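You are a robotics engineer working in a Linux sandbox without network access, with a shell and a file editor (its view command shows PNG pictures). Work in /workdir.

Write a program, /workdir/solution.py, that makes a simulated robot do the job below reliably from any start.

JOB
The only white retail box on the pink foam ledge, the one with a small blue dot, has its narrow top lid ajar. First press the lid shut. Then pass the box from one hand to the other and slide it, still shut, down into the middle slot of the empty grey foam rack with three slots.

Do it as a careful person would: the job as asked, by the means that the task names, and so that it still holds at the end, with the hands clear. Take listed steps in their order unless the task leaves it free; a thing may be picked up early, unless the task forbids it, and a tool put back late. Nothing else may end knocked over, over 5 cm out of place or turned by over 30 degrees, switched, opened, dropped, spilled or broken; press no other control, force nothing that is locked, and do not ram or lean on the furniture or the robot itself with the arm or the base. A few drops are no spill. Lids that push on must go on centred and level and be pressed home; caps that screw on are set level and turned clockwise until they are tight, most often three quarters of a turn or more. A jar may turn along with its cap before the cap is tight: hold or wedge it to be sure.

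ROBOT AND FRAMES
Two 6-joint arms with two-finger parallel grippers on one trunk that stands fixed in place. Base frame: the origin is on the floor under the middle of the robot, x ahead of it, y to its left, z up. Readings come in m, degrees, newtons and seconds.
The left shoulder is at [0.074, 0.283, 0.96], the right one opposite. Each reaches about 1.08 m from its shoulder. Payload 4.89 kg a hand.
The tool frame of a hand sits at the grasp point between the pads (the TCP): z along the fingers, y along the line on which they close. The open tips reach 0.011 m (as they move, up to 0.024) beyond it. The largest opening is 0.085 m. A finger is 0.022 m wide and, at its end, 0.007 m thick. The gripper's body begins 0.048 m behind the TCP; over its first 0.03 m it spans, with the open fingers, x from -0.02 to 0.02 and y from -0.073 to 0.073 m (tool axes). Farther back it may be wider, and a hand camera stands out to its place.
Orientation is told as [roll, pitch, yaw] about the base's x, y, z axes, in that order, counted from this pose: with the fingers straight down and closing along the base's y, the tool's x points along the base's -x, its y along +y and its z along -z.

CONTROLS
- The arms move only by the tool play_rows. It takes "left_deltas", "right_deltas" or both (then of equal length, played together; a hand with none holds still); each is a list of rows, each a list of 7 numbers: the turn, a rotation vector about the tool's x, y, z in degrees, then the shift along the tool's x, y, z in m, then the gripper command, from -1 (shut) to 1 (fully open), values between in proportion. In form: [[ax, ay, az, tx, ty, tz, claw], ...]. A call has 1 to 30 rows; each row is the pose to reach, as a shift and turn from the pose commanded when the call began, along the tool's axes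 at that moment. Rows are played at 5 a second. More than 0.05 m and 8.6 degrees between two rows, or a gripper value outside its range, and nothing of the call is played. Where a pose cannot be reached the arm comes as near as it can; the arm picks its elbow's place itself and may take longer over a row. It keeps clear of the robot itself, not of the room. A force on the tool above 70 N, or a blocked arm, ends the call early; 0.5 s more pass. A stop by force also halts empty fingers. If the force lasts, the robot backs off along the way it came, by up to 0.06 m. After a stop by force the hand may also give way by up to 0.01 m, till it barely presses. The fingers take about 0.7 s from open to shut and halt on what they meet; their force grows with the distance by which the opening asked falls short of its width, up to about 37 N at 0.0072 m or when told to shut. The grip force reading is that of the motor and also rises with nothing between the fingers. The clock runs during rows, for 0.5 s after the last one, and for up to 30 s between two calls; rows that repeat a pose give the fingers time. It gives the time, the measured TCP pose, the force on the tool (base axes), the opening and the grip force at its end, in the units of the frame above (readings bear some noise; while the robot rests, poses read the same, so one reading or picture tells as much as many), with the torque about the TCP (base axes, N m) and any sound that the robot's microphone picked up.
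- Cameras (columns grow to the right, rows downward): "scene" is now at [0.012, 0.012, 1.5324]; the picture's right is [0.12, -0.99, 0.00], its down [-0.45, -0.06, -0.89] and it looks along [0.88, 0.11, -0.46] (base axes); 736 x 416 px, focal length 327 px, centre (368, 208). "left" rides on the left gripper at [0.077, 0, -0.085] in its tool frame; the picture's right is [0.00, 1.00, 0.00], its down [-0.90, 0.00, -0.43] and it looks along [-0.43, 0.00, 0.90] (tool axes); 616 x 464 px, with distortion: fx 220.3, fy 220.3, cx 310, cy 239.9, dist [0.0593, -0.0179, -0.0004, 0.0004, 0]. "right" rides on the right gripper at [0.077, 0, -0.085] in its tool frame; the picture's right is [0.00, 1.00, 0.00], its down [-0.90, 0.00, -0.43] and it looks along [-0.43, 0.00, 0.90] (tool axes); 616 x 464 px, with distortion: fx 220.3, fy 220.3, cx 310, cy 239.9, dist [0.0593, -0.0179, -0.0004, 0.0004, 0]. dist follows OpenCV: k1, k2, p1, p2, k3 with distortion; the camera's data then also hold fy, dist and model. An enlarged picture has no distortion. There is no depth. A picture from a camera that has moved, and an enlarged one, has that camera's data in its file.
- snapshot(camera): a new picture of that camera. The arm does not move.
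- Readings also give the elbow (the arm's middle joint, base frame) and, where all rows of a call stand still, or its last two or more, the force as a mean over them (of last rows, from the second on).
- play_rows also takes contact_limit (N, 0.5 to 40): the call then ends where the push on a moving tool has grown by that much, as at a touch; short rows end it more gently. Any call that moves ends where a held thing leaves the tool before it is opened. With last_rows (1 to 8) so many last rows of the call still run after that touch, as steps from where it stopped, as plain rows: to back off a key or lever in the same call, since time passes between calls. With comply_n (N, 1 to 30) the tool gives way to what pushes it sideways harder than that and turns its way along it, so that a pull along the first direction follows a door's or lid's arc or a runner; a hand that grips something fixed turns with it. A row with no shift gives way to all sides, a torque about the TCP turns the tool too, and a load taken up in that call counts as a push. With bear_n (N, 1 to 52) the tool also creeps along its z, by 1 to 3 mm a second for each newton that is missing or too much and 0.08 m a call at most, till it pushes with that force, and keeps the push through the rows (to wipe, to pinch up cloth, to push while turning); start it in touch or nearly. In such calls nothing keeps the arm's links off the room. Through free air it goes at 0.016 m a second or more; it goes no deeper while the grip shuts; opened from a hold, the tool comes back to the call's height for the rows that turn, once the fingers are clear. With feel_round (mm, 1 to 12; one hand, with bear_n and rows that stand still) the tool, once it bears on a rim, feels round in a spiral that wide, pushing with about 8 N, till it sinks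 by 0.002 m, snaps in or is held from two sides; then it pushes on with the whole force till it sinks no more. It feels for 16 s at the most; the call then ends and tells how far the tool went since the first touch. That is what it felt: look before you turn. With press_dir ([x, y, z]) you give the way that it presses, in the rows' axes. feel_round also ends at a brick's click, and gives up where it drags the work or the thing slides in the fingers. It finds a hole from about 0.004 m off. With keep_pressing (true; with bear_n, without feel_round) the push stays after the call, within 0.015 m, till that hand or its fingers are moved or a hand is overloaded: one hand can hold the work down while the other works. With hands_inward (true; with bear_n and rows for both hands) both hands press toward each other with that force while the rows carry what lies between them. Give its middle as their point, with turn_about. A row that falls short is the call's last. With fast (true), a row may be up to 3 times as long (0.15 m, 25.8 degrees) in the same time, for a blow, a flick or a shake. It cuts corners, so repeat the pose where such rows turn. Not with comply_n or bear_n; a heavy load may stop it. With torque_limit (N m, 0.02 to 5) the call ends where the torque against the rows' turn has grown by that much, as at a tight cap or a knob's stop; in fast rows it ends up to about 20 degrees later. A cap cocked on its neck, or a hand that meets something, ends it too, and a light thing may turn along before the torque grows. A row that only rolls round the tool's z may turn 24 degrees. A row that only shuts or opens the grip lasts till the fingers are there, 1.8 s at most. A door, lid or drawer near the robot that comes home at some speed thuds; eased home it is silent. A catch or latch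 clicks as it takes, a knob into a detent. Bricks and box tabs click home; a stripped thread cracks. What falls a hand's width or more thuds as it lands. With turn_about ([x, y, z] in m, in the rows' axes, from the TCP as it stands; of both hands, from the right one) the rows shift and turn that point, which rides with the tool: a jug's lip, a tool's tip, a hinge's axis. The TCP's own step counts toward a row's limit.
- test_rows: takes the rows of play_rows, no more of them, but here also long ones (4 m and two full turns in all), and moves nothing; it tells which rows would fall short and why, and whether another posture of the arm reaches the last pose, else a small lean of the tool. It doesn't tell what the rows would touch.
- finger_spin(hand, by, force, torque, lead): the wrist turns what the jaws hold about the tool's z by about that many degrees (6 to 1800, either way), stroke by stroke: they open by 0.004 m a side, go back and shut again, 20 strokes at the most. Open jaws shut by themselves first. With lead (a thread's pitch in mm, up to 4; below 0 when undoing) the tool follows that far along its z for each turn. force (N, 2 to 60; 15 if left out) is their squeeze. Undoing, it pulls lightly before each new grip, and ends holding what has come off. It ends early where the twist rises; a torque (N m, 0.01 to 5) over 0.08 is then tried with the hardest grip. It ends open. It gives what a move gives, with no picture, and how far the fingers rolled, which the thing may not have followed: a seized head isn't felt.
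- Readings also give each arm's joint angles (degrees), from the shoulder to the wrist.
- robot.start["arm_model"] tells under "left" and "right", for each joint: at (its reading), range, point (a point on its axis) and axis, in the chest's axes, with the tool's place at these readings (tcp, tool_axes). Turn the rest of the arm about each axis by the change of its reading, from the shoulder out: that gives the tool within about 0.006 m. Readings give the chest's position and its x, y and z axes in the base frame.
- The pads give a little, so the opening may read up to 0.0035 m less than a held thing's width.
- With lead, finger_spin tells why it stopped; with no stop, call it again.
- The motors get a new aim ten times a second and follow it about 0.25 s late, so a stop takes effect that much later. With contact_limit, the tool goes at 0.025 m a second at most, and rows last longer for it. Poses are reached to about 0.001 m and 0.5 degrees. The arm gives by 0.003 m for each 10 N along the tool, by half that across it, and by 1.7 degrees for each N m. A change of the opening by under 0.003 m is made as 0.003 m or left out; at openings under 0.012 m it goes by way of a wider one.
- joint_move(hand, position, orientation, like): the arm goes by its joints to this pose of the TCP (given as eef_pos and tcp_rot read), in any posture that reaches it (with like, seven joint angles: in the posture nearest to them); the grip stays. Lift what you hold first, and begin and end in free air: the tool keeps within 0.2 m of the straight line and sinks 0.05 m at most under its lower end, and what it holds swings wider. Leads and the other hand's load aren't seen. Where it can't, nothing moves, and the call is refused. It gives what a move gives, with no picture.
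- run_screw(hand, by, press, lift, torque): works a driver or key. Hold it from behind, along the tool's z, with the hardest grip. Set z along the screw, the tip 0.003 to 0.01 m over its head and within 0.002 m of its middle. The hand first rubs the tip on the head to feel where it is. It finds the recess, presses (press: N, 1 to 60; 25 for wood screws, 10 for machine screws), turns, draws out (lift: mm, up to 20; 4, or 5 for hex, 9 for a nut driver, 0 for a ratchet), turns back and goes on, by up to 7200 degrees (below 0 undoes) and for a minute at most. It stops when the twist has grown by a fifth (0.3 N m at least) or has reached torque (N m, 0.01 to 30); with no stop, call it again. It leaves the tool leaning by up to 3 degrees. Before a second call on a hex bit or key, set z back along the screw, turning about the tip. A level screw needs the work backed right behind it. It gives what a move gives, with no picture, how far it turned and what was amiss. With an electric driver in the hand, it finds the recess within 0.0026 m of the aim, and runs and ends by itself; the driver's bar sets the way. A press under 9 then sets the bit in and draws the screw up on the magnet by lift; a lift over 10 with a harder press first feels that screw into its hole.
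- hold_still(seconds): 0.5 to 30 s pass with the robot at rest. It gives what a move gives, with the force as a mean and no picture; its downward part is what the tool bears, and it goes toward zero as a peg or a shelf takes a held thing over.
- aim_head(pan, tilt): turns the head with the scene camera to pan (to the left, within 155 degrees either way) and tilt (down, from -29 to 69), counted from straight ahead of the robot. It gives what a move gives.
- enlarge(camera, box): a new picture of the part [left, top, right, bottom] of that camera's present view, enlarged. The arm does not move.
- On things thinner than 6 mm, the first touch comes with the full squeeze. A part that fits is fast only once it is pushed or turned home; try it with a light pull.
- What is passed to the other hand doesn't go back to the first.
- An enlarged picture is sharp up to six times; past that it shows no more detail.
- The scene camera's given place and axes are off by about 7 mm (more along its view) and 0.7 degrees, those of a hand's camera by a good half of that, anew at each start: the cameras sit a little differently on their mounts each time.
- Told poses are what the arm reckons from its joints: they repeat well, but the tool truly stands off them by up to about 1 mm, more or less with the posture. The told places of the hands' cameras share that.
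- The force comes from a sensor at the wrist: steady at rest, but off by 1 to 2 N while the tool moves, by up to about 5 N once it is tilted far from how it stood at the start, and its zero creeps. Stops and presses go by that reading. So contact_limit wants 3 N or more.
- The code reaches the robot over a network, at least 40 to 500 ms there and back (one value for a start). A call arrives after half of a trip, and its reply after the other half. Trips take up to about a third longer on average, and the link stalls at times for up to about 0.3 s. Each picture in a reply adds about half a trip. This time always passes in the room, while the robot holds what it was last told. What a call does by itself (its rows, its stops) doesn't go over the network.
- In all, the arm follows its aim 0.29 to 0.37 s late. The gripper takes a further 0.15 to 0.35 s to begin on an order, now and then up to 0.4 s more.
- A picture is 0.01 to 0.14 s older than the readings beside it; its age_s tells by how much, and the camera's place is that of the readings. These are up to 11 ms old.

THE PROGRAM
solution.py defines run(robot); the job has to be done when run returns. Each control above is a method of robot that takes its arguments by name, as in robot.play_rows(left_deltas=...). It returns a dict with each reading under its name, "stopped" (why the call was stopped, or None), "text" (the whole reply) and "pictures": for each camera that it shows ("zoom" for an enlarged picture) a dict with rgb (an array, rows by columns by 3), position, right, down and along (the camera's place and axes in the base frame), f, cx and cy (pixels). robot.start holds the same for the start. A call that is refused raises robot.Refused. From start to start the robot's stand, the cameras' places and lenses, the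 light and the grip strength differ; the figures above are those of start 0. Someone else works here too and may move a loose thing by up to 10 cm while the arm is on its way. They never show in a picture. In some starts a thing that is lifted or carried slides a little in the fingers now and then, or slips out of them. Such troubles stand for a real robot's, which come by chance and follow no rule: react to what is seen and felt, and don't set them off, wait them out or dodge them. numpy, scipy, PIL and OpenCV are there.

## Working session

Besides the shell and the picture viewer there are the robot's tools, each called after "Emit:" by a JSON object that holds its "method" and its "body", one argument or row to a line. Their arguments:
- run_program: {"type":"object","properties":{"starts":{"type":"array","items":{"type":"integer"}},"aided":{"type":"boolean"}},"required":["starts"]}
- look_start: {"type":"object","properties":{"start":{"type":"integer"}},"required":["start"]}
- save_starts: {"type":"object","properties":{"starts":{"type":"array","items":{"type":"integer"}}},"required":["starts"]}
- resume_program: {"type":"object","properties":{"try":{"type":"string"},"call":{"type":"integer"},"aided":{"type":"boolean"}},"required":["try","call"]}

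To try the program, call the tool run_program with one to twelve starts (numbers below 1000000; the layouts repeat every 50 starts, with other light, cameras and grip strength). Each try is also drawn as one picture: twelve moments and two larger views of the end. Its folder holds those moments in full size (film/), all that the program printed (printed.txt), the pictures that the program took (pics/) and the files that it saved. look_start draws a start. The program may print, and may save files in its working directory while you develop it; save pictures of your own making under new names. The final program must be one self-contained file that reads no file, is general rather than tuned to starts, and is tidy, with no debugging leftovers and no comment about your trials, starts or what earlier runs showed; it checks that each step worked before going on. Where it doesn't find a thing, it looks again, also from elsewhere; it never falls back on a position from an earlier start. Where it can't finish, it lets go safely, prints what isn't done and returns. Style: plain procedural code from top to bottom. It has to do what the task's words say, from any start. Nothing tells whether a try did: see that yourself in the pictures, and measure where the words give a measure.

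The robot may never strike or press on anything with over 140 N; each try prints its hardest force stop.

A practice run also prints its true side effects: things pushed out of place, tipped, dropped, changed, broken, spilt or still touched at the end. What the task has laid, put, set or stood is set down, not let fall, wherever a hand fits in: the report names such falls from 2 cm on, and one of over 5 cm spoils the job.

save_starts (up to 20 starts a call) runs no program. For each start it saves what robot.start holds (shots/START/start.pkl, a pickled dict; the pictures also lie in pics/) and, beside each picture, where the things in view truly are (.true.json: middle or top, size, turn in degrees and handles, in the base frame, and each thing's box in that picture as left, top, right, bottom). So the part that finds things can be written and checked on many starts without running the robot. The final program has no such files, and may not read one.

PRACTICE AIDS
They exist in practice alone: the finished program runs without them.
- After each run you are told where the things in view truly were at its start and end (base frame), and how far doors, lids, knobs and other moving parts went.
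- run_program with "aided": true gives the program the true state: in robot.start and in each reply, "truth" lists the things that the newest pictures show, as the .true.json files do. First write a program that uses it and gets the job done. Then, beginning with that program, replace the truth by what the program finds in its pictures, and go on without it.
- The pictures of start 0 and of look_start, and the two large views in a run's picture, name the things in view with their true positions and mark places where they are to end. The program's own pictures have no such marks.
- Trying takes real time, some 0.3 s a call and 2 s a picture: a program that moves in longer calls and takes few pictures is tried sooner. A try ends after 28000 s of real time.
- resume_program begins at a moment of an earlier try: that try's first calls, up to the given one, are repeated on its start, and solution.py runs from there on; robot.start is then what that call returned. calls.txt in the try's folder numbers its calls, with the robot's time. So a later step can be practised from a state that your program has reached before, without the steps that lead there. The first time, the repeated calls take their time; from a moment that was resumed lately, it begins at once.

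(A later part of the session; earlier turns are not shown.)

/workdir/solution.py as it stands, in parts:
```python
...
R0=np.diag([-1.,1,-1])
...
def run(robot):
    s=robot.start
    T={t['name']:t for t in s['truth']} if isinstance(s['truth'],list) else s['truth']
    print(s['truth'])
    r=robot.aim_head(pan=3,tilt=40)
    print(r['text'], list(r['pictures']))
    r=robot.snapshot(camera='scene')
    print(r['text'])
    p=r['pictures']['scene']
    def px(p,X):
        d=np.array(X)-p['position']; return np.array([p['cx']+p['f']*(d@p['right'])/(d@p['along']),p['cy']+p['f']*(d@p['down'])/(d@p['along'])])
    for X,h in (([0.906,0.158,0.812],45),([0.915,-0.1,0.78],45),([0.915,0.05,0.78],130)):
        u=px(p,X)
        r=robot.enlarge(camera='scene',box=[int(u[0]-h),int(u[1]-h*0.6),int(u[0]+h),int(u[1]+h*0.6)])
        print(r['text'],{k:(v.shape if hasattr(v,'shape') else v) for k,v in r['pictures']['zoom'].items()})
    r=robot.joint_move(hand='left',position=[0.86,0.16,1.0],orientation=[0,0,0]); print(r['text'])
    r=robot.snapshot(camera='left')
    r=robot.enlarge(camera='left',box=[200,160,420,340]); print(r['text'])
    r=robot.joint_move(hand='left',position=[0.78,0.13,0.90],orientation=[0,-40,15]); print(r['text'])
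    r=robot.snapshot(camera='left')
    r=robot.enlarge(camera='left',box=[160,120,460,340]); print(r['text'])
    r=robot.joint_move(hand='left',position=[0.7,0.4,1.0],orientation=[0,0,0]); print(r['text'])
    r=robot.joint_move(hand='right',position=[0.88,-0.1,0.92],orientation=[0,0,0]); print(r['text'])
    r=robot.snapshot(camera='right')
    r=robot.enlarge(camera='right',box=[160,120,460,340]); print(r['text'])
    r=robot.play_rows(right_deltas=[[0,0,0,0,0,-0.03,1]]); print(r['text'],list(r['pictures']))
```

View /workdir/runs/004_start0/pics/003_zoom.png

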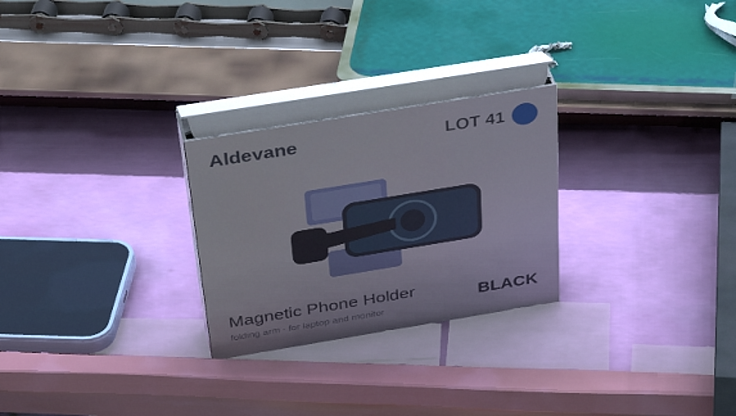

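View /workdir/runs/004_start0/pics/005_zoom.png

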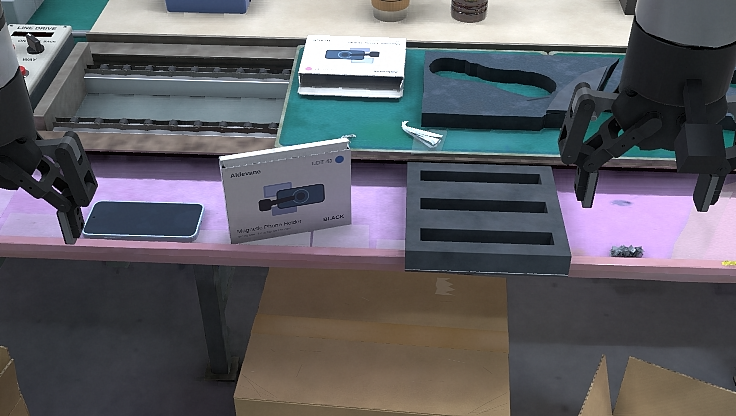

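View /workdir/runs/004_start0/pics/008_zoom.png

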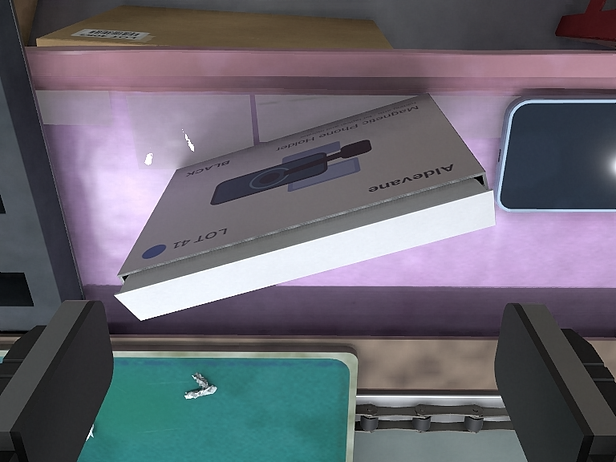

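View /workdir/runs/004_start0/pics/012_zoom.png

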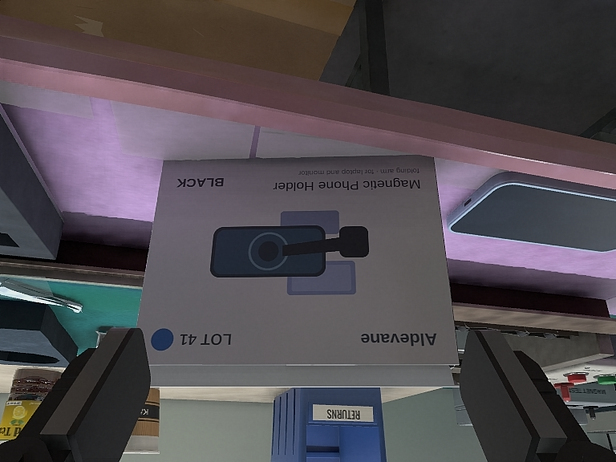

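View /workdir/runs/004_start0/pics/015_right.png

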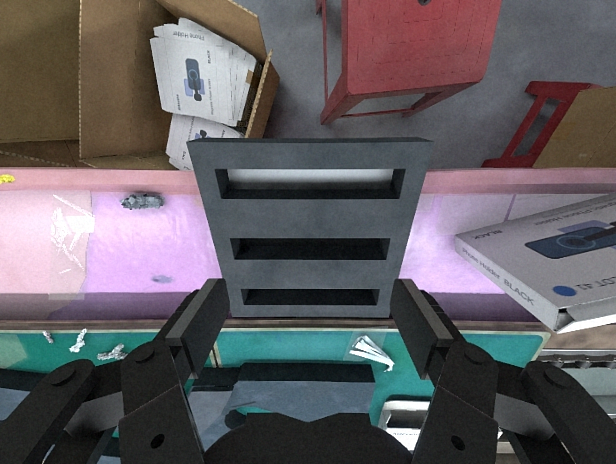

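View /workdir/runs/004_start0/film.png

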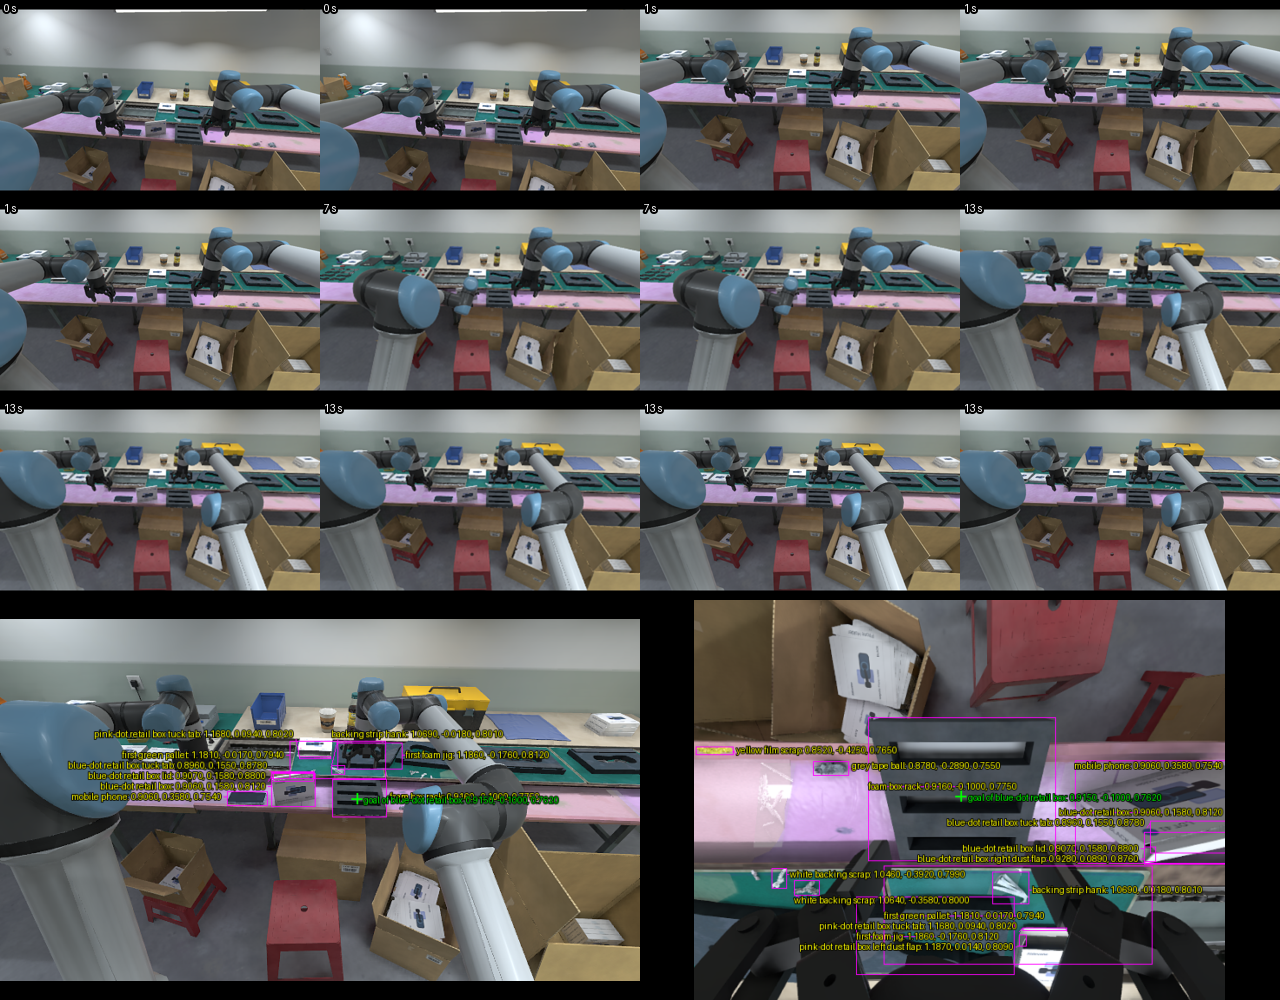

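```bash
cd /workdir; python3 - <<'E'
import json
for s in (2,10):
  for t in json.load(open(f'shots/{s}/pics/000_right.true.json'))['things']: print(t)
E
cat > kin.py <<'E'
import numpy as np,pickle
from scipy.spatial.transform import Rotation as Rot
from scipy.optimize import least_squares
M=pickle.load(open('/workdir/shots/0/start.pkl','rb'))['arm_model']
CH=np.array([0,0,0.96])
def fk(h,q,pts=False):
    m=M[h];R=np.eye(3);t=np.zeros(3);P=[]
    for i in range(7):
        p=np.array(m['point'][i]);P.append(R@p+t+CH)
        if i==2: continue
        a=np.array(m['axis'][i]);a=a/np.linalg.norm(a)
        Ri=Rot.from_rotvec(a*np.radians(q[i]-m['at'][i])).as_matrix()
        t=R@(p-Ri@p)+t;R=R@Ri
    o=(R@np.array(m['tcp'])+t+CH,R@np.array(m['tool_axes']).T)
    return o+(np.array(P),) if pts else o
def ik(h,p,R,q0=None):
    m=M[h];q0=np.array(m['at'] if q0 is None else q0,float);I=[0,1,3,4,5,6]
    lo=np.array(m['range'])[I,0];hi=np.array(m['range'])[I,1]
    def f(x):
        q=np.zeros(7);q[I]=x;pp,RR=fk(h,q)
        return np.r_[(pp-p)*1000,Rot.from_matrix(RR@R.T).as_rotvec()*200]
    s=least_squares(f,np.clip(q0[I],lo+.01,hi-.01),bounds=(lo,hi))
    q=np.zeros(7);q[I]=s.x
    return q,np.linalg.norm(s.fun)
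def path(h,poses,q0=None,n=8):
    q=np.array(M[h]['at'] if q0 is None else q0);p0,R0=fk(h,q);out=[]
    for p,R in poses:
        rv=Rot.from_matrix(R0.T@R).as_rotvec();w=0
        for k in range(1,n+1):
            q,e=ik(h,p0+(np.array(p)-p0)*k/n,R0@Rot.from_rotvec(rv*k/n).as_matrix(),q);w=max(w,e)
        out.append((q,w));p0,R0=np.array(p),R
    return out
def inplane(yaw,lean,flip):
    # box long axis u (towards the right), lean>0: fingers point towards u
    u=np.array([np.cos(np.radians(yaw)),np.sin(np.radians(yaw)),0]);up=np.array([0,0,1.])
    z=np.sin(np.radians(lean))*u-np.cos(np.radians(lean))*up
    x=(np.cos(np.radians(lean))*u+np.sin(np.radians(lean))*up)*flip
    return np.c_[x,np.cross(z,x),z]
if __name__=='__main__':
    np.set_printoptions(precision=1,suppress=True)
    print(fk('left',[18.4,39.4,0,92.2,166.9,110.8,26.8])[0]*1000,fk('right',[12.6,62.9,0,25.9,88.7,90,12.6])[0]*1000)
    for bx,by in ((0.906,0.158),(0.806,0.158),(0.93,0.1),(0.856,0.28)):
      for lean in (0,20,30,45,60,70):
        for flip in (1,-1):
            o=path('left',[((bx,by+0.05,0.95),inplane(-72,lean,flip)),((bx,by+0.05,0.85),inplane(-72,lean,flip))])
            print('L',bx,by,lean,flip,o[0][0],round(o[0][1],1),o[1][0],round(o[1][1],1))
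    for bx,by in ((0.915,-0.12),(0.815,-0.12),(0.91,0.05),(0.91,0.1)):
      for lean in (0,-20,-30,-45,-60):
        for flip in (1,):
            o=path('right',[((bx,by,0.95),inplane(-90,lean,flip)),((bx,by,0.86),inplane(-90,lean,flip))])
            print('R',bx,by,lean,flip,o[0][0],round(o[0][1],1),o[1][0],round(o[1][1],1))
E
time python3 kin.py
```

```text
{'name': 'blue-dot retail box lid', 'centre': [0.807, 0.158, 0.88], 'handles': [[0.801, 0.156, 0.883]], 'moves': 'turns', 'axis': [-0.31, 0.95, 0.0], 'pivot': [0.817, 0.161, 0.876], 'now': 23.3, 'shut_open': [0.0, 110.0], 'box': [550, 369, 591, 379]}
{'name': 'blue-dot retail box', 'centre': [0.806, 0.158, 0.812], 'size': [0.165, 0.025, 0.125], 'yaw': -72.0, 'tilt': 0, 'foot_top_z': [0.75, 0.875], 'box': [441, 304, 585, 375]}
{'name': 'middle rack slot', 'top': [0.815, -0.1, 0.762], 'size': [0.167, 0.027], 'yaw': -90.0}
{'name': 'blue-dot retail box left dust flap', 'centre': [0.783, 0.227, 0.876], 'handles': [[0.784, 0.22, 0.879]], 'moves': 'turns', 'axis': [-0.95, -0.31, 0.0], 'pivot': [0.78, 0.236, 0.874], 'now': 13.4, 'shut_open': [0.0, 90.0]}
{'name': 'grey tape ball', 'centre': [0.778, -0.289, 0.755], 'size': [0.046, 0.019, 0.011], 'yaw': -90.0, 'tilt': 0, 'foot_top_z': [0.75, 0.761], 'box': [252, 303, 273, 313]}
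{'name': 'foam box rack', 'centre': [0.816, -0.1, 0.775], 'size': [0.204, 0.21, 0.034], 'yaw': -90.0, 'tilt': 4, 'foot_top_z': [0.75, 0.8], 'box': [303, 286, 417, 368]}
{'name': 'blue-dot retail box tuck tab', 'centre': [0.796, 0.155, 0.878], 'handles': [[0.796, 0.155, 0.875]], 'moves': 'turns', 'axis': [0.31, -0.95, 0.0], 'pivot': [0.798, 0.155, 0.884], 'now': 103.0, 'shut_open': [90.0, 22.0], 'box': [539, 364, 588, 377]}
{'name': 'mobile phone', 'centre': [0.806, 0.358, 0.754], 'size': [0.156, 0.075, 0.009], 'yaw': -89.0, 'tilt': 0, 'foot_top_z': [0.75, 0.759], 'box': [534, 306, 621, 336]}
{'name': 'yellow film scrap', 'centre': [0.752, -0.425, 0.765], 'size': [0.046, 0.011, 0.004], 'yaw': -90.0, 'tilt': 0, 'foot_top_z': [0.763, 0.767], 'box': [178, 300, 200, 304]}
{'name': 'blue-dot retail box lid', 'centre': [0.807, 0.158, 0.88], 'handles': [[0.801, 0.156, 0.883]], 'moves': 'turns', 'axis': [-0.31, 0.95, 0.0], 'pivot': [0.817, 0.161, 0.876], 'now': 23.3, 'shut_open': [0.0, 110.0], 'box': [468, 311, 612, 347]}
{'name': 'blue-dot retail box', 'centre': [0.806, 0.158, 0.812], 'size': [0.165, 0.025, 0.125], 'yaw': -72.0, 'tilt': 0, 'foot_top_z': [0.75, 0.875], 'box': [424, 258, 604, 347]}
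{'name': 'middle rack slot', 'top': [0.815, -0.1, 0.762], 'size': [0.167, 0.027], 'yaw': -90.0}
{'name': 'blue-dot retail box tuck tab', 'centre': [0.796, 0.155, 0.878], 'handles': [[0.796, 0.155, 0.875]], 'moves': 'turns', 'axis': [0.31, -0.95, 0.0], 'pivot': [0.798, 0.155, 0.884], 'now': 103.0, 'shut_open': [90.0, 22.0], 'box': [471, 306, 609, 341]}
{'name': 'foam box rack', 'centre': [0.816, -0.1, 0.775], 'size': [0.204, 0.21, 0.034], 'yaw': -90.0, 'tilt': 4, 'foot_top_z': [0.75, 0.8], 'box': [272, 231, 407, 333]}
{'name': 'blue-dot retail box right dust flap', 'centre': [0.828, 0.089, 0.876], 'handles': [[0.825, 0.094, 0.879]], 'moves': 'turns', 'axis': [0.95, 0.31, 0.0], 'pivot': [0.831, 0.08, 0.874], 'now': 13.4, 'shut_open': [0.0, 90.0], 'box': [468, 335, 474, 344]}
{'name': 'grey tape ball', 'centre': [0.778, -0.289, 0.755], 'size': [0.046, 0.019, 0.011], 'yaw': -90.0, 'tilt': 0, 'foot_top_z': [0.75, 0.761], 'box': [218, 257, 244, 266]}
{'name': 'mobile phone', 'centre': [0.806, 0.358, 0.754], 'size': [0.156, 0.075, 0.009], 'yaw': -89.0, 'tilt': 0, 'foot_top_z': [0.75, 0.759], 'box': [542, 259, 640, 295]}
{'name': 'yellow film scrap', 'centre': [0.752, -0.425, 0.765], 'size': [0.046, 0.011, 0.004], 'yaw': -90.0, 'tilt': 0, 'foot_top_z': [0.763, 0.767], 'box': [130, 248, 159, 253]}
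{'name': 'backing strip hank', 'centre': [0.969, -0.018, 0.801], 'size': [0.061, 0.075, 0.008], 'yaw': -90.0, 'tilt': 0, 'foot_top_z': [0.797, 0.805], 'box': [357, 342, 387, 368]}
{'name': 'white backing scrap', 'centre': [0.964, -0.358, 0.8], 'size': [0.04, 0.027, 0.007], 'yaw': -90.0, 'tilt': 0, 'foot_top_z': [0.797, 0.804]}
[780.5 129.7 901.4] [879.6 -99.4 919.7]
L 0.906 0.158 0 1 [  5.2  60.7   0.   25.8  86.5  90.  113.2] 0.0 [  5.2  62.1   0.   37.7  99.8  90.  113.2] 0.0
L 0.906 0.158 0 -1 [  5.2  60.7   0.   25.9  86.5  90.  -66.8] 0.0 [  5.2  62.1   0.   37.8  99.8  90.  -66.8] 0.0
L 0.906 0.158 20 1 [ -0.   51.6   0.   46.8 104.8  71.  109. ] 0.0 [ -0.   55.9   0.   53.8 116.1  71.  109. ] 0.0
L 0.906 0.158 20 -1 [ -0.1  51.6   0.   46.8 104.9  71.  -71. ] 0.0 [ -0.1  55.9   0.   53.8 116.1  71.  -71. ] 0.0
L 0.906 0.158 30 1 [ -2.6  49.5   0.   54.  112.2  61.2 107.6] 0.0 [ -2.6  54.7   0.   59.5 122.9  61.2 107.6] 0.0
L 0.906 0.158 30 -1 [ -2.6  49.5   0.   54.  112.2  61.2 -72.4] 0.0 [ -2.6  54.7   0.   59.5 122.9  61.2 -72.4] 0.0
L 0.906 0.158 45 1 [ -6.2  48.7   0.   62.2 122.5  46.2 106.5] 0.0 [ -6.2  55.2   0.   65.7 132.5  46.2 106.5] 0.0
L 0.906 0.158 45 -1 [ -6.2  48.7   0.   62.2 122.5  46.2 -73.5] 0.0 [ -6.2  55.2   0.   65.7 132.5  46.2 -73.5] 0.0
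L 0.906 0.158 60 1 [ -8.9  50.5   0.   67.8 133.5  31.2 107.7] 0.0 [ -8.9  58.4   0.   69.  142.7  31.2 107.7] 0.0
L 0.906 0.158 60 -1 [ -9.   50.5   0.   67.8 133.5  31.2 -72.3] 0.0 [ -9.   58.4   0.   69.  142.7  31.2 -72.3] 0.0
L 0.906 0.158 70 1 [-10.3  53.6   0.   69.6 143.4  21.4 111.7] 0.0 [-10.3  62.3   0.   69.1 151.7  21.4 111.7] 0.0
L 0.906 0.158 70 -1 [-10.3  53.6   0.   69.6 143.4  21.4 -68.3] 0.0 [-10.3  62.3   0.   69.1 151.7  21.4 -68.3] 0.0
L 0.806 0.158 0 1 [  5.9  41.5   0.   61.2 102.7  90.  113.9] 0.0 [  5.9  46.2   0.   68.2 114.4  90.  113.9] 0.0
L 0.806 0.158 0 -1 [  5.9  41.5   0.   61.3 102.7  90.  -66.1] 0.0 [  5.9  46.2   0.   68.2 114.4  90.  -66.1] 0.0
L 0.806 0.158 20 1 [ -0.1  36.5   0.   73.7 116.6  71.  109. ] 0.0 [ -0.1  42.6   0.   79.2 128.2  71.  109. ] 0.0
L 0.806 0.158 20 -1 [ -0.1  36.5   0.   73.7 116.6  71.  -71. ] 0.0 [ -0.1  42.6   0.   79.2 128.2  71.  -71. ] 0.0
L 0.806 0.158 30 1 [ -3.   35.4   0.   78.9 122.8  61.1 107.2] 0.0 [ -3.   42.3   0.   83.6 134.4  61.1 107.2] 0.0
L 0.806 0.158 30 -1 [ -3.   35.4   0.   78.9 122.8  61.1 -72.8] 0.0 [ -3.   42.3   0.   83.6 134.4  61.1 -72.8] 0.0
L 0.806 0.158 45 1 [ -7.1  35.7   0.   85.4 131.9  46.  105.3] 0.0 [ -7.1  43.8   0.   88.6 143.2  46.  105.3] 0.0
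L 0.806 0.158 45 -1 [ -7.1  35.7   0.   85.4 131.9  46.  -74.7] 0.0 [ -7.1  43.8   0.   88.6 143.2  46.  -74.7] 0.0
L 0.806 0.158 60 1 [-10.3  38.4   0.   90.2 141.7  30.9 105.2] 0.0 [-10.3  47.8   0.   91.5 152.4  30.9 105.2] 0.0
L 0.806 0.158 60 -1 [-10.3  38.5   0.   90.2 141.7  30.9 -74.8] 0.0 [-10.3  47.8   0.   91.5 152.4  30.9 -74.8] 0.0
L 0.806 0.158 70 1 [-11.8  41.9   0.   92.  150.4  20.9 107.6] 0.0 [-11.8  52.1   0.   91.8 160.4  20.9 107.6] 0.0
L 0.806 0.158 70 -1 [-11.8  41.9   0.   92.  150.4  20.9 -72.4] 0.0 [-11.8  52.1   0.   91.8 160.4  20.9 -72.4] 0.0
L 0.93 0.1 0 1 [  8.6  73.    0.    2.   77.3  89.7 116.7] 10.3 [  8.8  74.5   0.   12.9  87.4  90.  116.8] 8.3
L 0.93 0.1 0 -1 [  8.6  73.    0.    2.   77.3  89.7 -63.4] 10.3 [  8.8  74.4   0.   13.   87.4  90.  -63.2] 8.3
L 0.93 0.1 20 1 [  3.9  59.1   0.   33.   99.8  71.5 113.1] 0.0 [  3.9  62.2   0.   41.8 111.7  71.5 113.1] 0.0
L 0.93 0.1 20 -1 [  3.9  59.1   0.   33.1  99.8  71.5 -66.9] 0.0 [  3.9  62.2   0.   41.8 111.7  71.5 -66.9] 0.0
L 0.93 0.1 30 1 [  1.4  55.6   0.   43.2 109.6  61.9 112.2] 0.0 [  1.4  60.1   0.   49.4 120.4  61.9 112.2] 0.0
L 0.93 0.1 30 -1 [  1.4  55.6   0.   43.2 109.6  61.9 -67.8] 0.0 [  1.4  60.1   0.   49.4 120.4  61.9 -67.8] 0.0
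L 0.93 0.1 45 1 [ -1.9  53.7   0.   53.6 122.9  47.2 112.2] 0.0 [ -1.9  59.9   0.   57.2 132.6  47.2 112.2] 0.0
L 0.93 0.1 45 -1 [ -1.9  53.7   0.   53.7 122.9  47.2 -67.8] 0.0 [ -1.9  59.9   0.   57.2 132.6  47.2 -67.8] 0.0
L 0.93 0.1 60 1 [ -4.5  55.4   0.   59.9 137.3  32.6 115.6] 0.0 [ -4.5  63.1   0.   60.8 145.9  32.6 115.6] 0.0
L 0.93 0.1 60 -1 [ -4.5  55.4   0.   59.9 137.3  32.6 -64.4] 0.0 [ -4.5  63.1   0.   60.8 145.9  32.6 -64.4] 0.0
L 0.93 0.1 70 1 [ -5.8  59.    0.   61.  150.2  23.3 122.3] 0.0 [ -5.8  67.7   0.   59.9 157.8  23.3 122.3] 0.0
L 0.93 0.1 70 -1 [ -5.8  59.    0.   61.  150.2  23.3 -57.7] 0.0 [ -5.8  67.7   0.   59.9 157.8  23.3 -57.7] 0.0
L 0.856 0.28 0 1 [ -3.2  45.5   0.   54.1  99.6  90.  104.8] 0.0 [ -3.2  49.8   0.   61.5 111.3  90.  104.8] 0.0
L 0.856 0.28 0 -1 [ -3.2  45.5   0.   54.1  99.6  90.  -75.2] 0.0 [ -3.2  49.8   0.   61.5 111.3  90.  -75.2] 0.0
L 0.856 0.28 20 1 [ -9.2  41.5   0.   64.3 109.   70.2  99.4] 0.0 [ -9.2  46.9   0.   70.3 120.3  70.2  99.4] 0.0
L 0.856 0.28 20 -1 [ -9.2  41.5   0.   64.3 109.   70.2 -80.6] 0.0 [ -9.2  46.9   0.   70.3 120.3  70.2 -80.6] 0.0
L 0.856 0.28 30 1 [-12.1  40.7   0.   68.5 112.6  60.2  96.9] 0.0 [-12.1  46.6   0.   73.7 123.8  60.2  96.9] 0.0
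L 0.856 0.28 30 -1 [-12.1  40.7   0.   68.5 112.6  60.2 -83.2] 0.0 [-12.1  46.6   0.   73.7 123.8  60.2 -83.2] 0.0
L 0.856 0.28 45 1 [-15.9  40.9   0.   73.8 116.7  45.   92.9] 0.0 [-15.9  47.9   0.   77.6 127.5  45.   92.9] 0.0
L 0.856 0.28 45 -1 [-15.9  40.9   0.   73.8 116.7  45.  -87.1] 0.0 [-15.9  47.9   0.   77.6 127.5  45.  -87.1] 0.0
L 0.856 0.28 60 1 [-18.9  42.8   0.   77.5 118.7  30.   88.1] 0.0 [-18.9  50.8   0.   79.8 128.9  30.   88.1] 0.0
L 0.856 0.28 60 -1 [-19.   42.8   0.   77.5 118.7  30.  -91.9] 0.0 [-19.   50.8   0.   79.8 128.9  30.  -91.9] 0.0
L 0.856 0.28 70 1 [-20.4  44.7   0.   79.  117.3  20.1  83.1] 0.0 [-20.4  53.3   0.   80.2 127.1  20.1  83.1] 0.0
L 0.856 0.28 70 -1 [-20.4  44.7   0.   79.  117.3  20.1 -96.9] 0.0 [-20.4  53.3   0.   80.2 127.1  20.1 -96.9] 0.0
R 0.915 -0.12 0 1 [ 10.7  72.9   0.    2.   76.5  89.8 -79.3] 7.4 [ 10.8  72.    0.   16.4  88.4  90.  -79.2] 5.6
R 0.915 -0.12 -20 1 [  5.5  63.6   0.   22.7  88.4  70.1 -84.1] 0.0 [  5.5  64.7   0.   33.8 100.5  70.1 -84.1] 0.0
R 0.915 -0.12 -30 1 [  3.   60.9   0.   30.6  93.2  60.1 -86.5] 0.0 [  3.   63.4   0.   38.9 104.   60.1 -86.5] 0.0
R 0.915 -0.12 -45 1 [ -0.3  59.4   0.   38.6  97.6  45.  -90.5] 0.0 [ -0.3  63.5   0.   44.  107.2  45.  -90.5] 0.0
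R 0.915 -0.12 -60 1 [ -2.9  60.1   0.   43.4  98.5  30.1 -95.8] 0.0 [ -2.9  65.4   0.   46.7 107.   30.1 -95.8] 0.0
R 0.815 -0.12 0 1 [ 12.2  47.5   0.   50.6  98.1  90.  -77.8] 0.0 [ 12.2  50.9   0.   57.8 108.7  90.  -77.8] 0.0
R 0.815 -0.12 -20 1 [  6.2  43.7   0.   60.2 106.1  70.1 -83.4] 0.0 [  6.2  48.1   0.   66.  116.4  70.1 -83.4] 0.0
R 0.815 -0.12 -30 1 [  3.4  42.9   0.   64.1 109.   60.1 -86.1] 0.0 [  3.4  47.9   0.   69.2 119.1  60.1 -86.1] 0.0
R 0.815 -0.12 -45 1 [ -0.4  43.2   0.   69.  111.8  45.  -90.6] 0.0 [ -0.4  49.    0.   72.8 121.4  45.  -90.6] 0.0
R 0.815 -0.12 -60 1 [ -3.3  45.    0.   72.3 111.5  30.2 -96.6] 0.0 [ -3.3  51.7   0.   74.7 120.7  30.2 -96.6] 0.0
R 0.91 0.05 0 1 [ 20.4  74.6   0.    2.   86.9  88.5 -69.5] 46.3 [ 20.5  80.4   0.    2.   90.1  88.9 -69.4] 44.6
R 0.91 0.05 -20 1 [ 15.9  75.4   0.    2.   88.   70.1 -71.5] 20.7 [ 16.1  81.2   0.    2.   91.4  70.5 -72.1] 19.1
R 0.91 0.05 -30 1 [ 13.8  76.4   0.    2.   88.4  60.7 -73.1] 8.7 [ 13.9  80.    0.    6.9  94.7  61.  -74. ] 7.2
R 0.91 0.05 -45 1 [ 10.8  70.5   0.   19.4 100.5  46.  -74.9] 0.0 [ 10.8  73.2   0.   27.1 110.9  46.  -74.9] 0.0
R 0.91 0.05 -60 1 [  8.4  68.6   0.   31.4 114.2  31.  -73.6] 0.0 [  8.4  74.    0.   33.8 122.   31.  -73.6] 0.0
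R 0.91 0.1 0 1 [ 22.9  75.4   0.    2.   90.9  88.  -66.9] 61.7 [ 23.   81.    0.    2.   94.1  88.3 -66.8] 60.1
R 0.91 0.1 -20 1 [ 18.7  76.3   0.    2.   92.8  70.  -67.6] 34.2 [ 18.9  82.    0.    2.   96.2  70.4 -68.2] 32.6
R 0.91 0.1 -30 1 [ 16.7  77.3   0.    2.   94.   60.8 -68.4] 21.3 [ 16.8  83.1   0.    2.   97.6  61.2 -69.3] 19.9
R 0.91 0.1 -45 1 [ 13.9  79.6   0.    2.   96.3  46.6 -69.9] 4.2 [ 13.9  81.2   0.   11.3 106.   46.7 -70.7] 3.0
R 0.91 0.1 -60 1 [ 11.5  74.6   0.   20.4 114.1  32.  -67.8] 0.0 [ 11.5  79.7   0.   23.1 122.   32.  -67.8] 0.0
real	0m7.159s
user	0m7.223s
sys	0m0.052s
```

```bash
cd /workdir; cat > lib_motion.txt <<'E'
import numpy as np, cv2, json
from scipy.spatial.transform import Rotation as Rot
np.set_printoptions(precision=4,suppress=True,linewidth=160)
R0=np.diag([-1.,1,-1]); UP=np.array([0,0,1.])
def rot(rpy): return Rot.from_euler('xyz',rpy,degrees=True).as_matrix()@R0
def rv(axis,deg): return Rot.from_rotvec(np.array(axis,float)*np.radians(deg)).as_matrix()
S={'r':None,'w':{'left':0.085,'right':0.085},'T':{}}
def note(r):
    S['r']={**(S['r'] or {}),**r}
    for t in r.get('truth') or []: S['T'][t['name']]=t
    return r
def pose(h): return np.array(S['r'][h+'_eef_pos']),rot(S['r'][h+'_tcp_rot'])
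def rep(tag,h):
    r=S['r']; extra=[l for l in r['text'].split('\n') if not l.startswith(('t:','left_','right_','chest','head','left j','right j'))]
    print(f"{r['t']:.1f} {tag} {h}",r[h+'_eef_pos'],r[h+'_tcp_rot'],'F',r[h+'_contact_force'],'M',r[h+'_moment'],'w',r[h+'_width'],r[h+'_gripper_force'],r['stopped'],extra)
def move(robot,h,p,R,step=0.04,turn=7,w=None,tag='',**kw):
    if w is not None: S['w'][h]=w
    c=2*S['w'][h]/0.085-1
    while True:
        p0,Rr=pose(h); d=Rr.T@(np.array(p)-p0); a=np.degrees(Rot.from_matrix(Rr.T@R).as_rotvec())
        n=max(1,int(np.ceil(max(np.linalg.norm(d)/step,np.linalg.norm(a)/turn))))
        rows=[[*map(float,a*k/n),*map(float,d*k/n),c] for k in range(1,min(n,30)+1)]
        r=note(robot.play_rows(**{h+'_deltas':rows},**kw))
        if n<=30 or r['stopped']: break
    rep(tag,h); return r
def grip(robot,h,w,n=4):
    S['w'][h]=w; r=note(robot.play_rows(**{h+'_deltas':[[0,0,0,0,0,0,2*w/0.085-1]]*n})); rep('grip',h); return r
def px(p,X):
    d=np.array(X)-p['position']; return np.array([p['cx']+p['f']*(d@p['right'])/(d@p['along']),p['cy']+p['f']*(d@p['down'])/(d@p['along'])])
def zoom(robot,cam,X,size):
    p=note(robot.snapshot(camera=cam))['pictures'][cam]
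    u=px(p,X); h=size/2*p['f']/((np.array(X)-p['position'])@p['along']); H,W=p['rgb'].shape[:2]
    b=[max(0,int(u[0]-h)),max(0,int(u[1]-h*H/W)),min(W,int(u[0]+h)),min(H,int(u[1]+h*H/W))]
    return note(robot.enlarge(camera=cam,box=b))['pictures']['zoom']
def inplane(u,up,lean,flip=1):
    l=np.radians(lean); z=np.sin(l)*u-np.cos(l)*up; x=(np.cos(l)*u+np.sin(l)*up)*flip
    return np.c_[x,np.cross(z,x),z]
def truth():
    for k in ('blue-dot retail box','blue-dot retail box lid','foam box rack','middle rack slot'):
        if k in S['T']: print('   T',{a:b for a,b in S['T'][k].items() if a in('name','centre','top','yaw','tilt','now','foot_top_z')})
E
cat lib_motion.txt > solution.py; cat >> solution.py <<'E'
def run(robot):
    note(robot.start)
    note(robot.aim_head(pan=3,tilt=40))
    note(robot.snapshot(camera='scene'))
    B=S['T']['blue-dot retail box']; c=np.array(B['centre']); u=rv(UP,B['yaw'])[:,0]; n=np.cross(u,UP)  # n: towards the robot
    print(n)
    Rp=rv(n,20)@np.c_[n,-u,-UP]
    top=c+UP*0.0625
    tip=Rp@np.array([0,0.007,0.024])
    move(robot,'left',top+n*0.004+UP*0.09-tip,Rp,w=0,tag='above')
    zoom(robot,'left',c,0.3); truth()
    B=S['T']['blue-dot retail box']; c=np.array(B['centre']); u=rv(UP,B['yaw'])[:,0]; n=np.cross(u,UP); top=c+UP*0.0625
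    Rp=rv(n,20)@np.c_[n,-u,-UP]
    move(robot,'left',top+n*0.004+UP*0.02-tip,Rp,tag='hover')
    zoom(robot,'scene',top,0.3); truth()
    for z in np.arange(0.012,-0.0121,-0.002):
        p,_=pose('left')
        r=note(robot.play_rows(left_deltas=[[0,0,0,*map(float,Rp.T@(-UP*(0.002 if z<0.012 else 0.008))),-1]])); rep(f'press {z:.3f}','left')
        note(robot.snapshot(camera='left')); truth()
        if r['left_contact_force'][2]>35 or 'click' in r['text']: break
    zoom(robot,'scene',top,0.3)
    move(robot,'left',top+n*0.004+UP*0.07-tip,Rp,step=0.01,tag='up')
    zoom(robot,'scene',top,0.3); zoom(robot,'left',c,0.3); truth()
    B=S['T']['blue-dot retail box']; c=np.array(B['centre']); u=rv(UP,B['yaw'])[:,0]; n=np.cross(u,UP); top=c+UP*0.0625
    Rg=inplane(u,UP,60); g=c-u*0.058+UP*0.025
    move(robot,'left',g-Rg[:,2]*0.07+UP*0.07,Rg,w=0.07,tag='pre0')
    move(robot,'left',g-Rg[:,2]*0.07,Rg,tag='pre')
    zoom(robot,'left',c,0.3); truth()
    move(robot,'left',g,Rg,step=0.015,tag='in')
    grip(robot,'left',0.022)
    zoom(robot,'left',c,0.3); truth()
    move(robot,'left',g+UP*0.04,Rg,step=0.01,tag='lift')
    zoom(robot,'scene',c,0.4); truth()
    sl=np.array(S['T']['middle rack slot']['top'])
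    u=np.array([0,-1.,0]); c=np.array([sl[0]-0.02,sl[1]+0.05,0.81+0.0625+0.01]); Rg=inplane(u,UP,60)
    move(robot,'left',g+UP*0.07,pose('left')[1],step=0.01,tag='lift')
    move(robot,'left',c-u*0.058+UP*0.025,Rg,step=0.02,turn=4,tag='carry')
    zoom(robot,'scene',c,0.4); truth()
    Rr=inplane(u,UP,-35); gr=c+u*0.035+UP*0.043
    move(robot,'right',gr-Rr[:,2]*0.08,Rr,w=0.06,tag='pre')
    zoom(robot,'right',c,0.3); truth()
    move(robot,'right',gr,Rr,step=0.015,tag='in')
    grip(robot,'right',0.022); rep('','left')
    zoom(robot,'scene',c,0.4); truth()
    grip(robot,'left',0.06); rep('','right')
    p,R=pose('left'); move(robot,'left',p-R[:,2]*0.1,R,step=0.02,tag='back')
    zoom(robot,'left',c,0.3);truth()
    up=rv([0,1,0],4)@UP; Rr=inplane(u,up,-35); gr=sl+up*(0.0625+0.043)+u*0.035
    move(robot,'right',gr+up*0.036,Rr,step=0.01,turn=3,tag='hover')
    move(robot,'right',gr+up*0.036,Rr,step=0.01,turn=3,tag='hover')
    zoom(robot,'right',sl,0.3); zoom(robot,'left',sl,0.3); zoom(robot,'scene',sl+up*0.05,0.35); truth()
    move(robot,'right',gr-up*0.005,Rr,step=0.004,tag='down',contact_limit=6)
    zoom(robot,'scene',sl+up*0.05,0.35); truth()
    grip(robot,'right',0.06)
    p,R=pose('right'); move(robot,'right',p-R[:,2]*0.1,R,step=0.02,tag='back')
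    zoom(robot,'scene',sl+up*0.05,0.35); truth()
E
```

```text
(no output)
```

Emit:
{"method": "run_program", "body": {
  "starts": [0],
  "aided": true
}}

```text
start 0: the program ran to its end; ended at 62 s after 82 calls; force stops 0; side effects: none; picture: runs/005_start0/film.png
truly, at the start (base frame, m): blue-dot retail box lid middle [0.907, 0.158, 0.88], turned to 23.3 degrees (shut 0.0, open 110.0); blue-dot retail box middle [0.906, 0.158, 0.812], turned -72.0 degrees; middle rack slot top [0.915, -0.1, 0.762], turned -90.0 degrees; blue-dot retail box left dust flap middle [0.883, 0.227, 0.876], turned to 13.4 degrees (shut 0.0, open 90.0); blue-dot retail box tuck tab middle [0.896, 0.155, 0.878], turned to 103.0 degrees (shut 90.0, open 22.0); mobile phone middle [0.906, 0.358, 0.754], turned -89.0 degrees
truly, at the end (base frame, m): blue-dot retail box lid middle [0.926, -0.115, 0.901], turned to -0.0 degrees (shut 0.0, open 110.0); blue-dot retail box middle [0.921, -0.102, 0.839], turned -91.0 degrees; middle rack slot top [0.915, -0.1, 0.762], turned -90.0 degrees; blue-dot retail box right dust flap middle [0.925, -0.186, 0.886], turned to 0.9 degrees (shut 0.0, open 90.0); blue-dot retail box tuck tab middle [0.915, -0.113, 0.895], turned to 88.1 degrees (shut 90.0, open 22.0); foam box rack middle [0.916, -0.1, 0.775], turned -90.0 degrees; white backing scrap middle [1.056, 0.089, 0.799], turned -90.0 degrees; grey tape ball middle [0.878, -0.289, 0.755], turned -90.0 degrees; backing strip hank middle [1.069, -0.018, 0.801], turned -90.0 degrees; white backing scrap middle [1.064, -0.358, 0.8], turned -90.0 degrees; white backing scrap middle [1.046, -0.392, 0.799], turned -90.0 degrees; first foam jig middle [1.186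, -0.176, 0.812], turned -90.0 degrees; pink-dot retail box tuck tab middle [1.168, 0.094, 0.802], turned to 16.0 degrees (shut 90.0, open 22.0); yellow film scrap middle [0.852, -0.425, 0.765], turned -90.0 degrees; pink-dot retail box lid middle [1.185, 0.094, 0.799], turned to 84.4 degrees (shut 0.0, open 110.0); mobile phone middle [0.906, 0.358, 0.754], turned -89.0 degrees
truly, parts that move: blue-dot retail box lid turns from 0 (shut) to 110 (open) degrees: 23.3 at the start, -0 to 23.3 on the way, -0 at the end; blue-dot retail box left dust flap turns from 0 (shut) to 90 (open) degrees: 13.4 at the start, 0.8 to 13.4 on the way, 0.8 at the end; blue-dot retail box tuck tab turns from 90 (shut) to 22 (open) degrees: 103 at the start, 87.9 to 103 on the way, 88.1 at the end; pink-dot retail box tuck tab turns from 90 (shut) to 22 (open) degrees: 16 at the start, 16 to 16 on the way, 16 at the end; pink-dot retail box lid turns from 0 (shut) to 110 (open) degrees: 84.4 at the start, 84.4 to 84.4 on the way, 84.4 at the end; first green pallet slides from 0 (shut) to 343 (open) mm: -0 at the start, -0 to -0 on the way, -0 at the end; pink-dot retail box left dust flap turns from 0 (shut) to 90 (open) degrees: 80 at the start, 80 to 80 on the way, 80 at the end; pink-dot retail box right dust flap turns from 0 (shut) to 90 (open) degrees: 80 at the start, 80 to 80 on the way, 80 at the end
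895, -0.048, 0.88], 'yaw': -90.0, 'tilt': 2, 'foot_top_z': [0.815, 0.946]}
   T {'name': 'blue-dot retail box lid', 'centre': [0.896, -0.05, 0.944], 'now': -0.0}
   T {'name': 'foam box rack', 'centre': [0.916, -0.1, 0.775], 'yaw': -90.0, 'tilt': 4, 'foot_top_z': [0.75, 0.8]}
   T {'name': 'middle rack slot', 'top': [0.915, -0.1, 0.762], 'yaw': -90.0}
53.8 hover right [0.9247, -0.1355, 0.9042] [4.5, -34.6, 87.3] F [0.5, 0.5, 0.3] M [-0.08, 0.03, 0.05] w 0.0248 7.2 None []
54.8 hover right [0.9248, -0.1352, 0.9025] [5.2, -35.0, 86.9] F [0.7, 0.2, 0.5] M [-0.06, 0.04, 0.06] w 0.0248 7.1 None []
   T {'name': 'blue-dot retail box', 'centre': [0.921, -0.099, 0.859], 'yaw': -90.0, 'tilt': 5, 'foot_top_z': [0.793, 0.925]}
   T {'name': 'blue-dot retail box lid', 'centre': [0.927, -0.101, 0.922], 'now': -0.0}
   T {'name': 'foam box rack', 'centre': [0.916, -0.1, 0.775], 'yaw': -90.0, 'tilt': 4, 'foot_top_z': [0.75, 0.8]}
   T {'name': 'middle rack slot', 'top': [0.915, -0.1, 0.762], 'yaw': -90.0}
57.6 down right [0.924, -0.1357, 0.8878] [5.0, -35.1, 87.2] F [0.6, 0.1, 0.8] M [-0.07, 0.03, 0.06] w 0.0244 9.7 stopped in row 6 (right hand): the force on the tool changed by as much as was asked; the commanded pose now lies on the row's line, as far along as the tool got ["stopped in row 6 (right hand): the force on the tool changed by as much as was asked; the commanded pose now lies on the row's line, as far along as the tool got"]
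   T {'name': 'blue-dot retail box', 'centre': [0.921, -0.098, 0.846], 'yaw': -90.0, 'tilt': 8, 'foot_top_z': [0.774, 0.918]}
   T {'name': 'blue-dot retail box lid', 'centre': [0.926, -0.105, 0.909], 'now': -0.0}
   T {'name': 'foam box rack', 'centre': [0.916, -0.1, 0.775], 'yaw': -90.0, 'tilt': 4, 'foot_top_z': [0.75, 0.8]}
   T {'name': 'middle rack slot', 'top': [0.915, -0.1, 0.762], 'yaw': -90.0}
59.8 grip right [0.9239, -0.1348, 0.8879] [5.0, -35.1, 87.3] F [1.1, -0.2, 0.6] M [0.02, 0.08, 0.1] w 0.06 0.1 None []
61.7 back right [0.9294, -0.1923, 0.9695] [5.0, -35.1, 87.3] F [0.0, 1.0, 0.5] M [-0.12, -0.04, 0.01] w 0.06 0.1 None []
   T {'name': 'blue-dot retail box', 'centre': [0.921, -0.102, 0.839], 'yaw': -91.0, 'tilt': 12, 'foot_top_z': [0.761, 0.917]}
   T {'name': 'blue-dot retail box lid', 'centre': [0.926, -0.115, 0.901], 'now': -0.0}
   T {'name': 'foam box rack', 'centre': [0.916, -0.1, 0.775], 'yaw': -90.0, 'tilt': 4, 'foot_top_z': [0.75, 0.8]}
   T {'name': 'middle rack slot', 'top': [0.915, -0.1, 0.762], 'yaw': -90.0}
```

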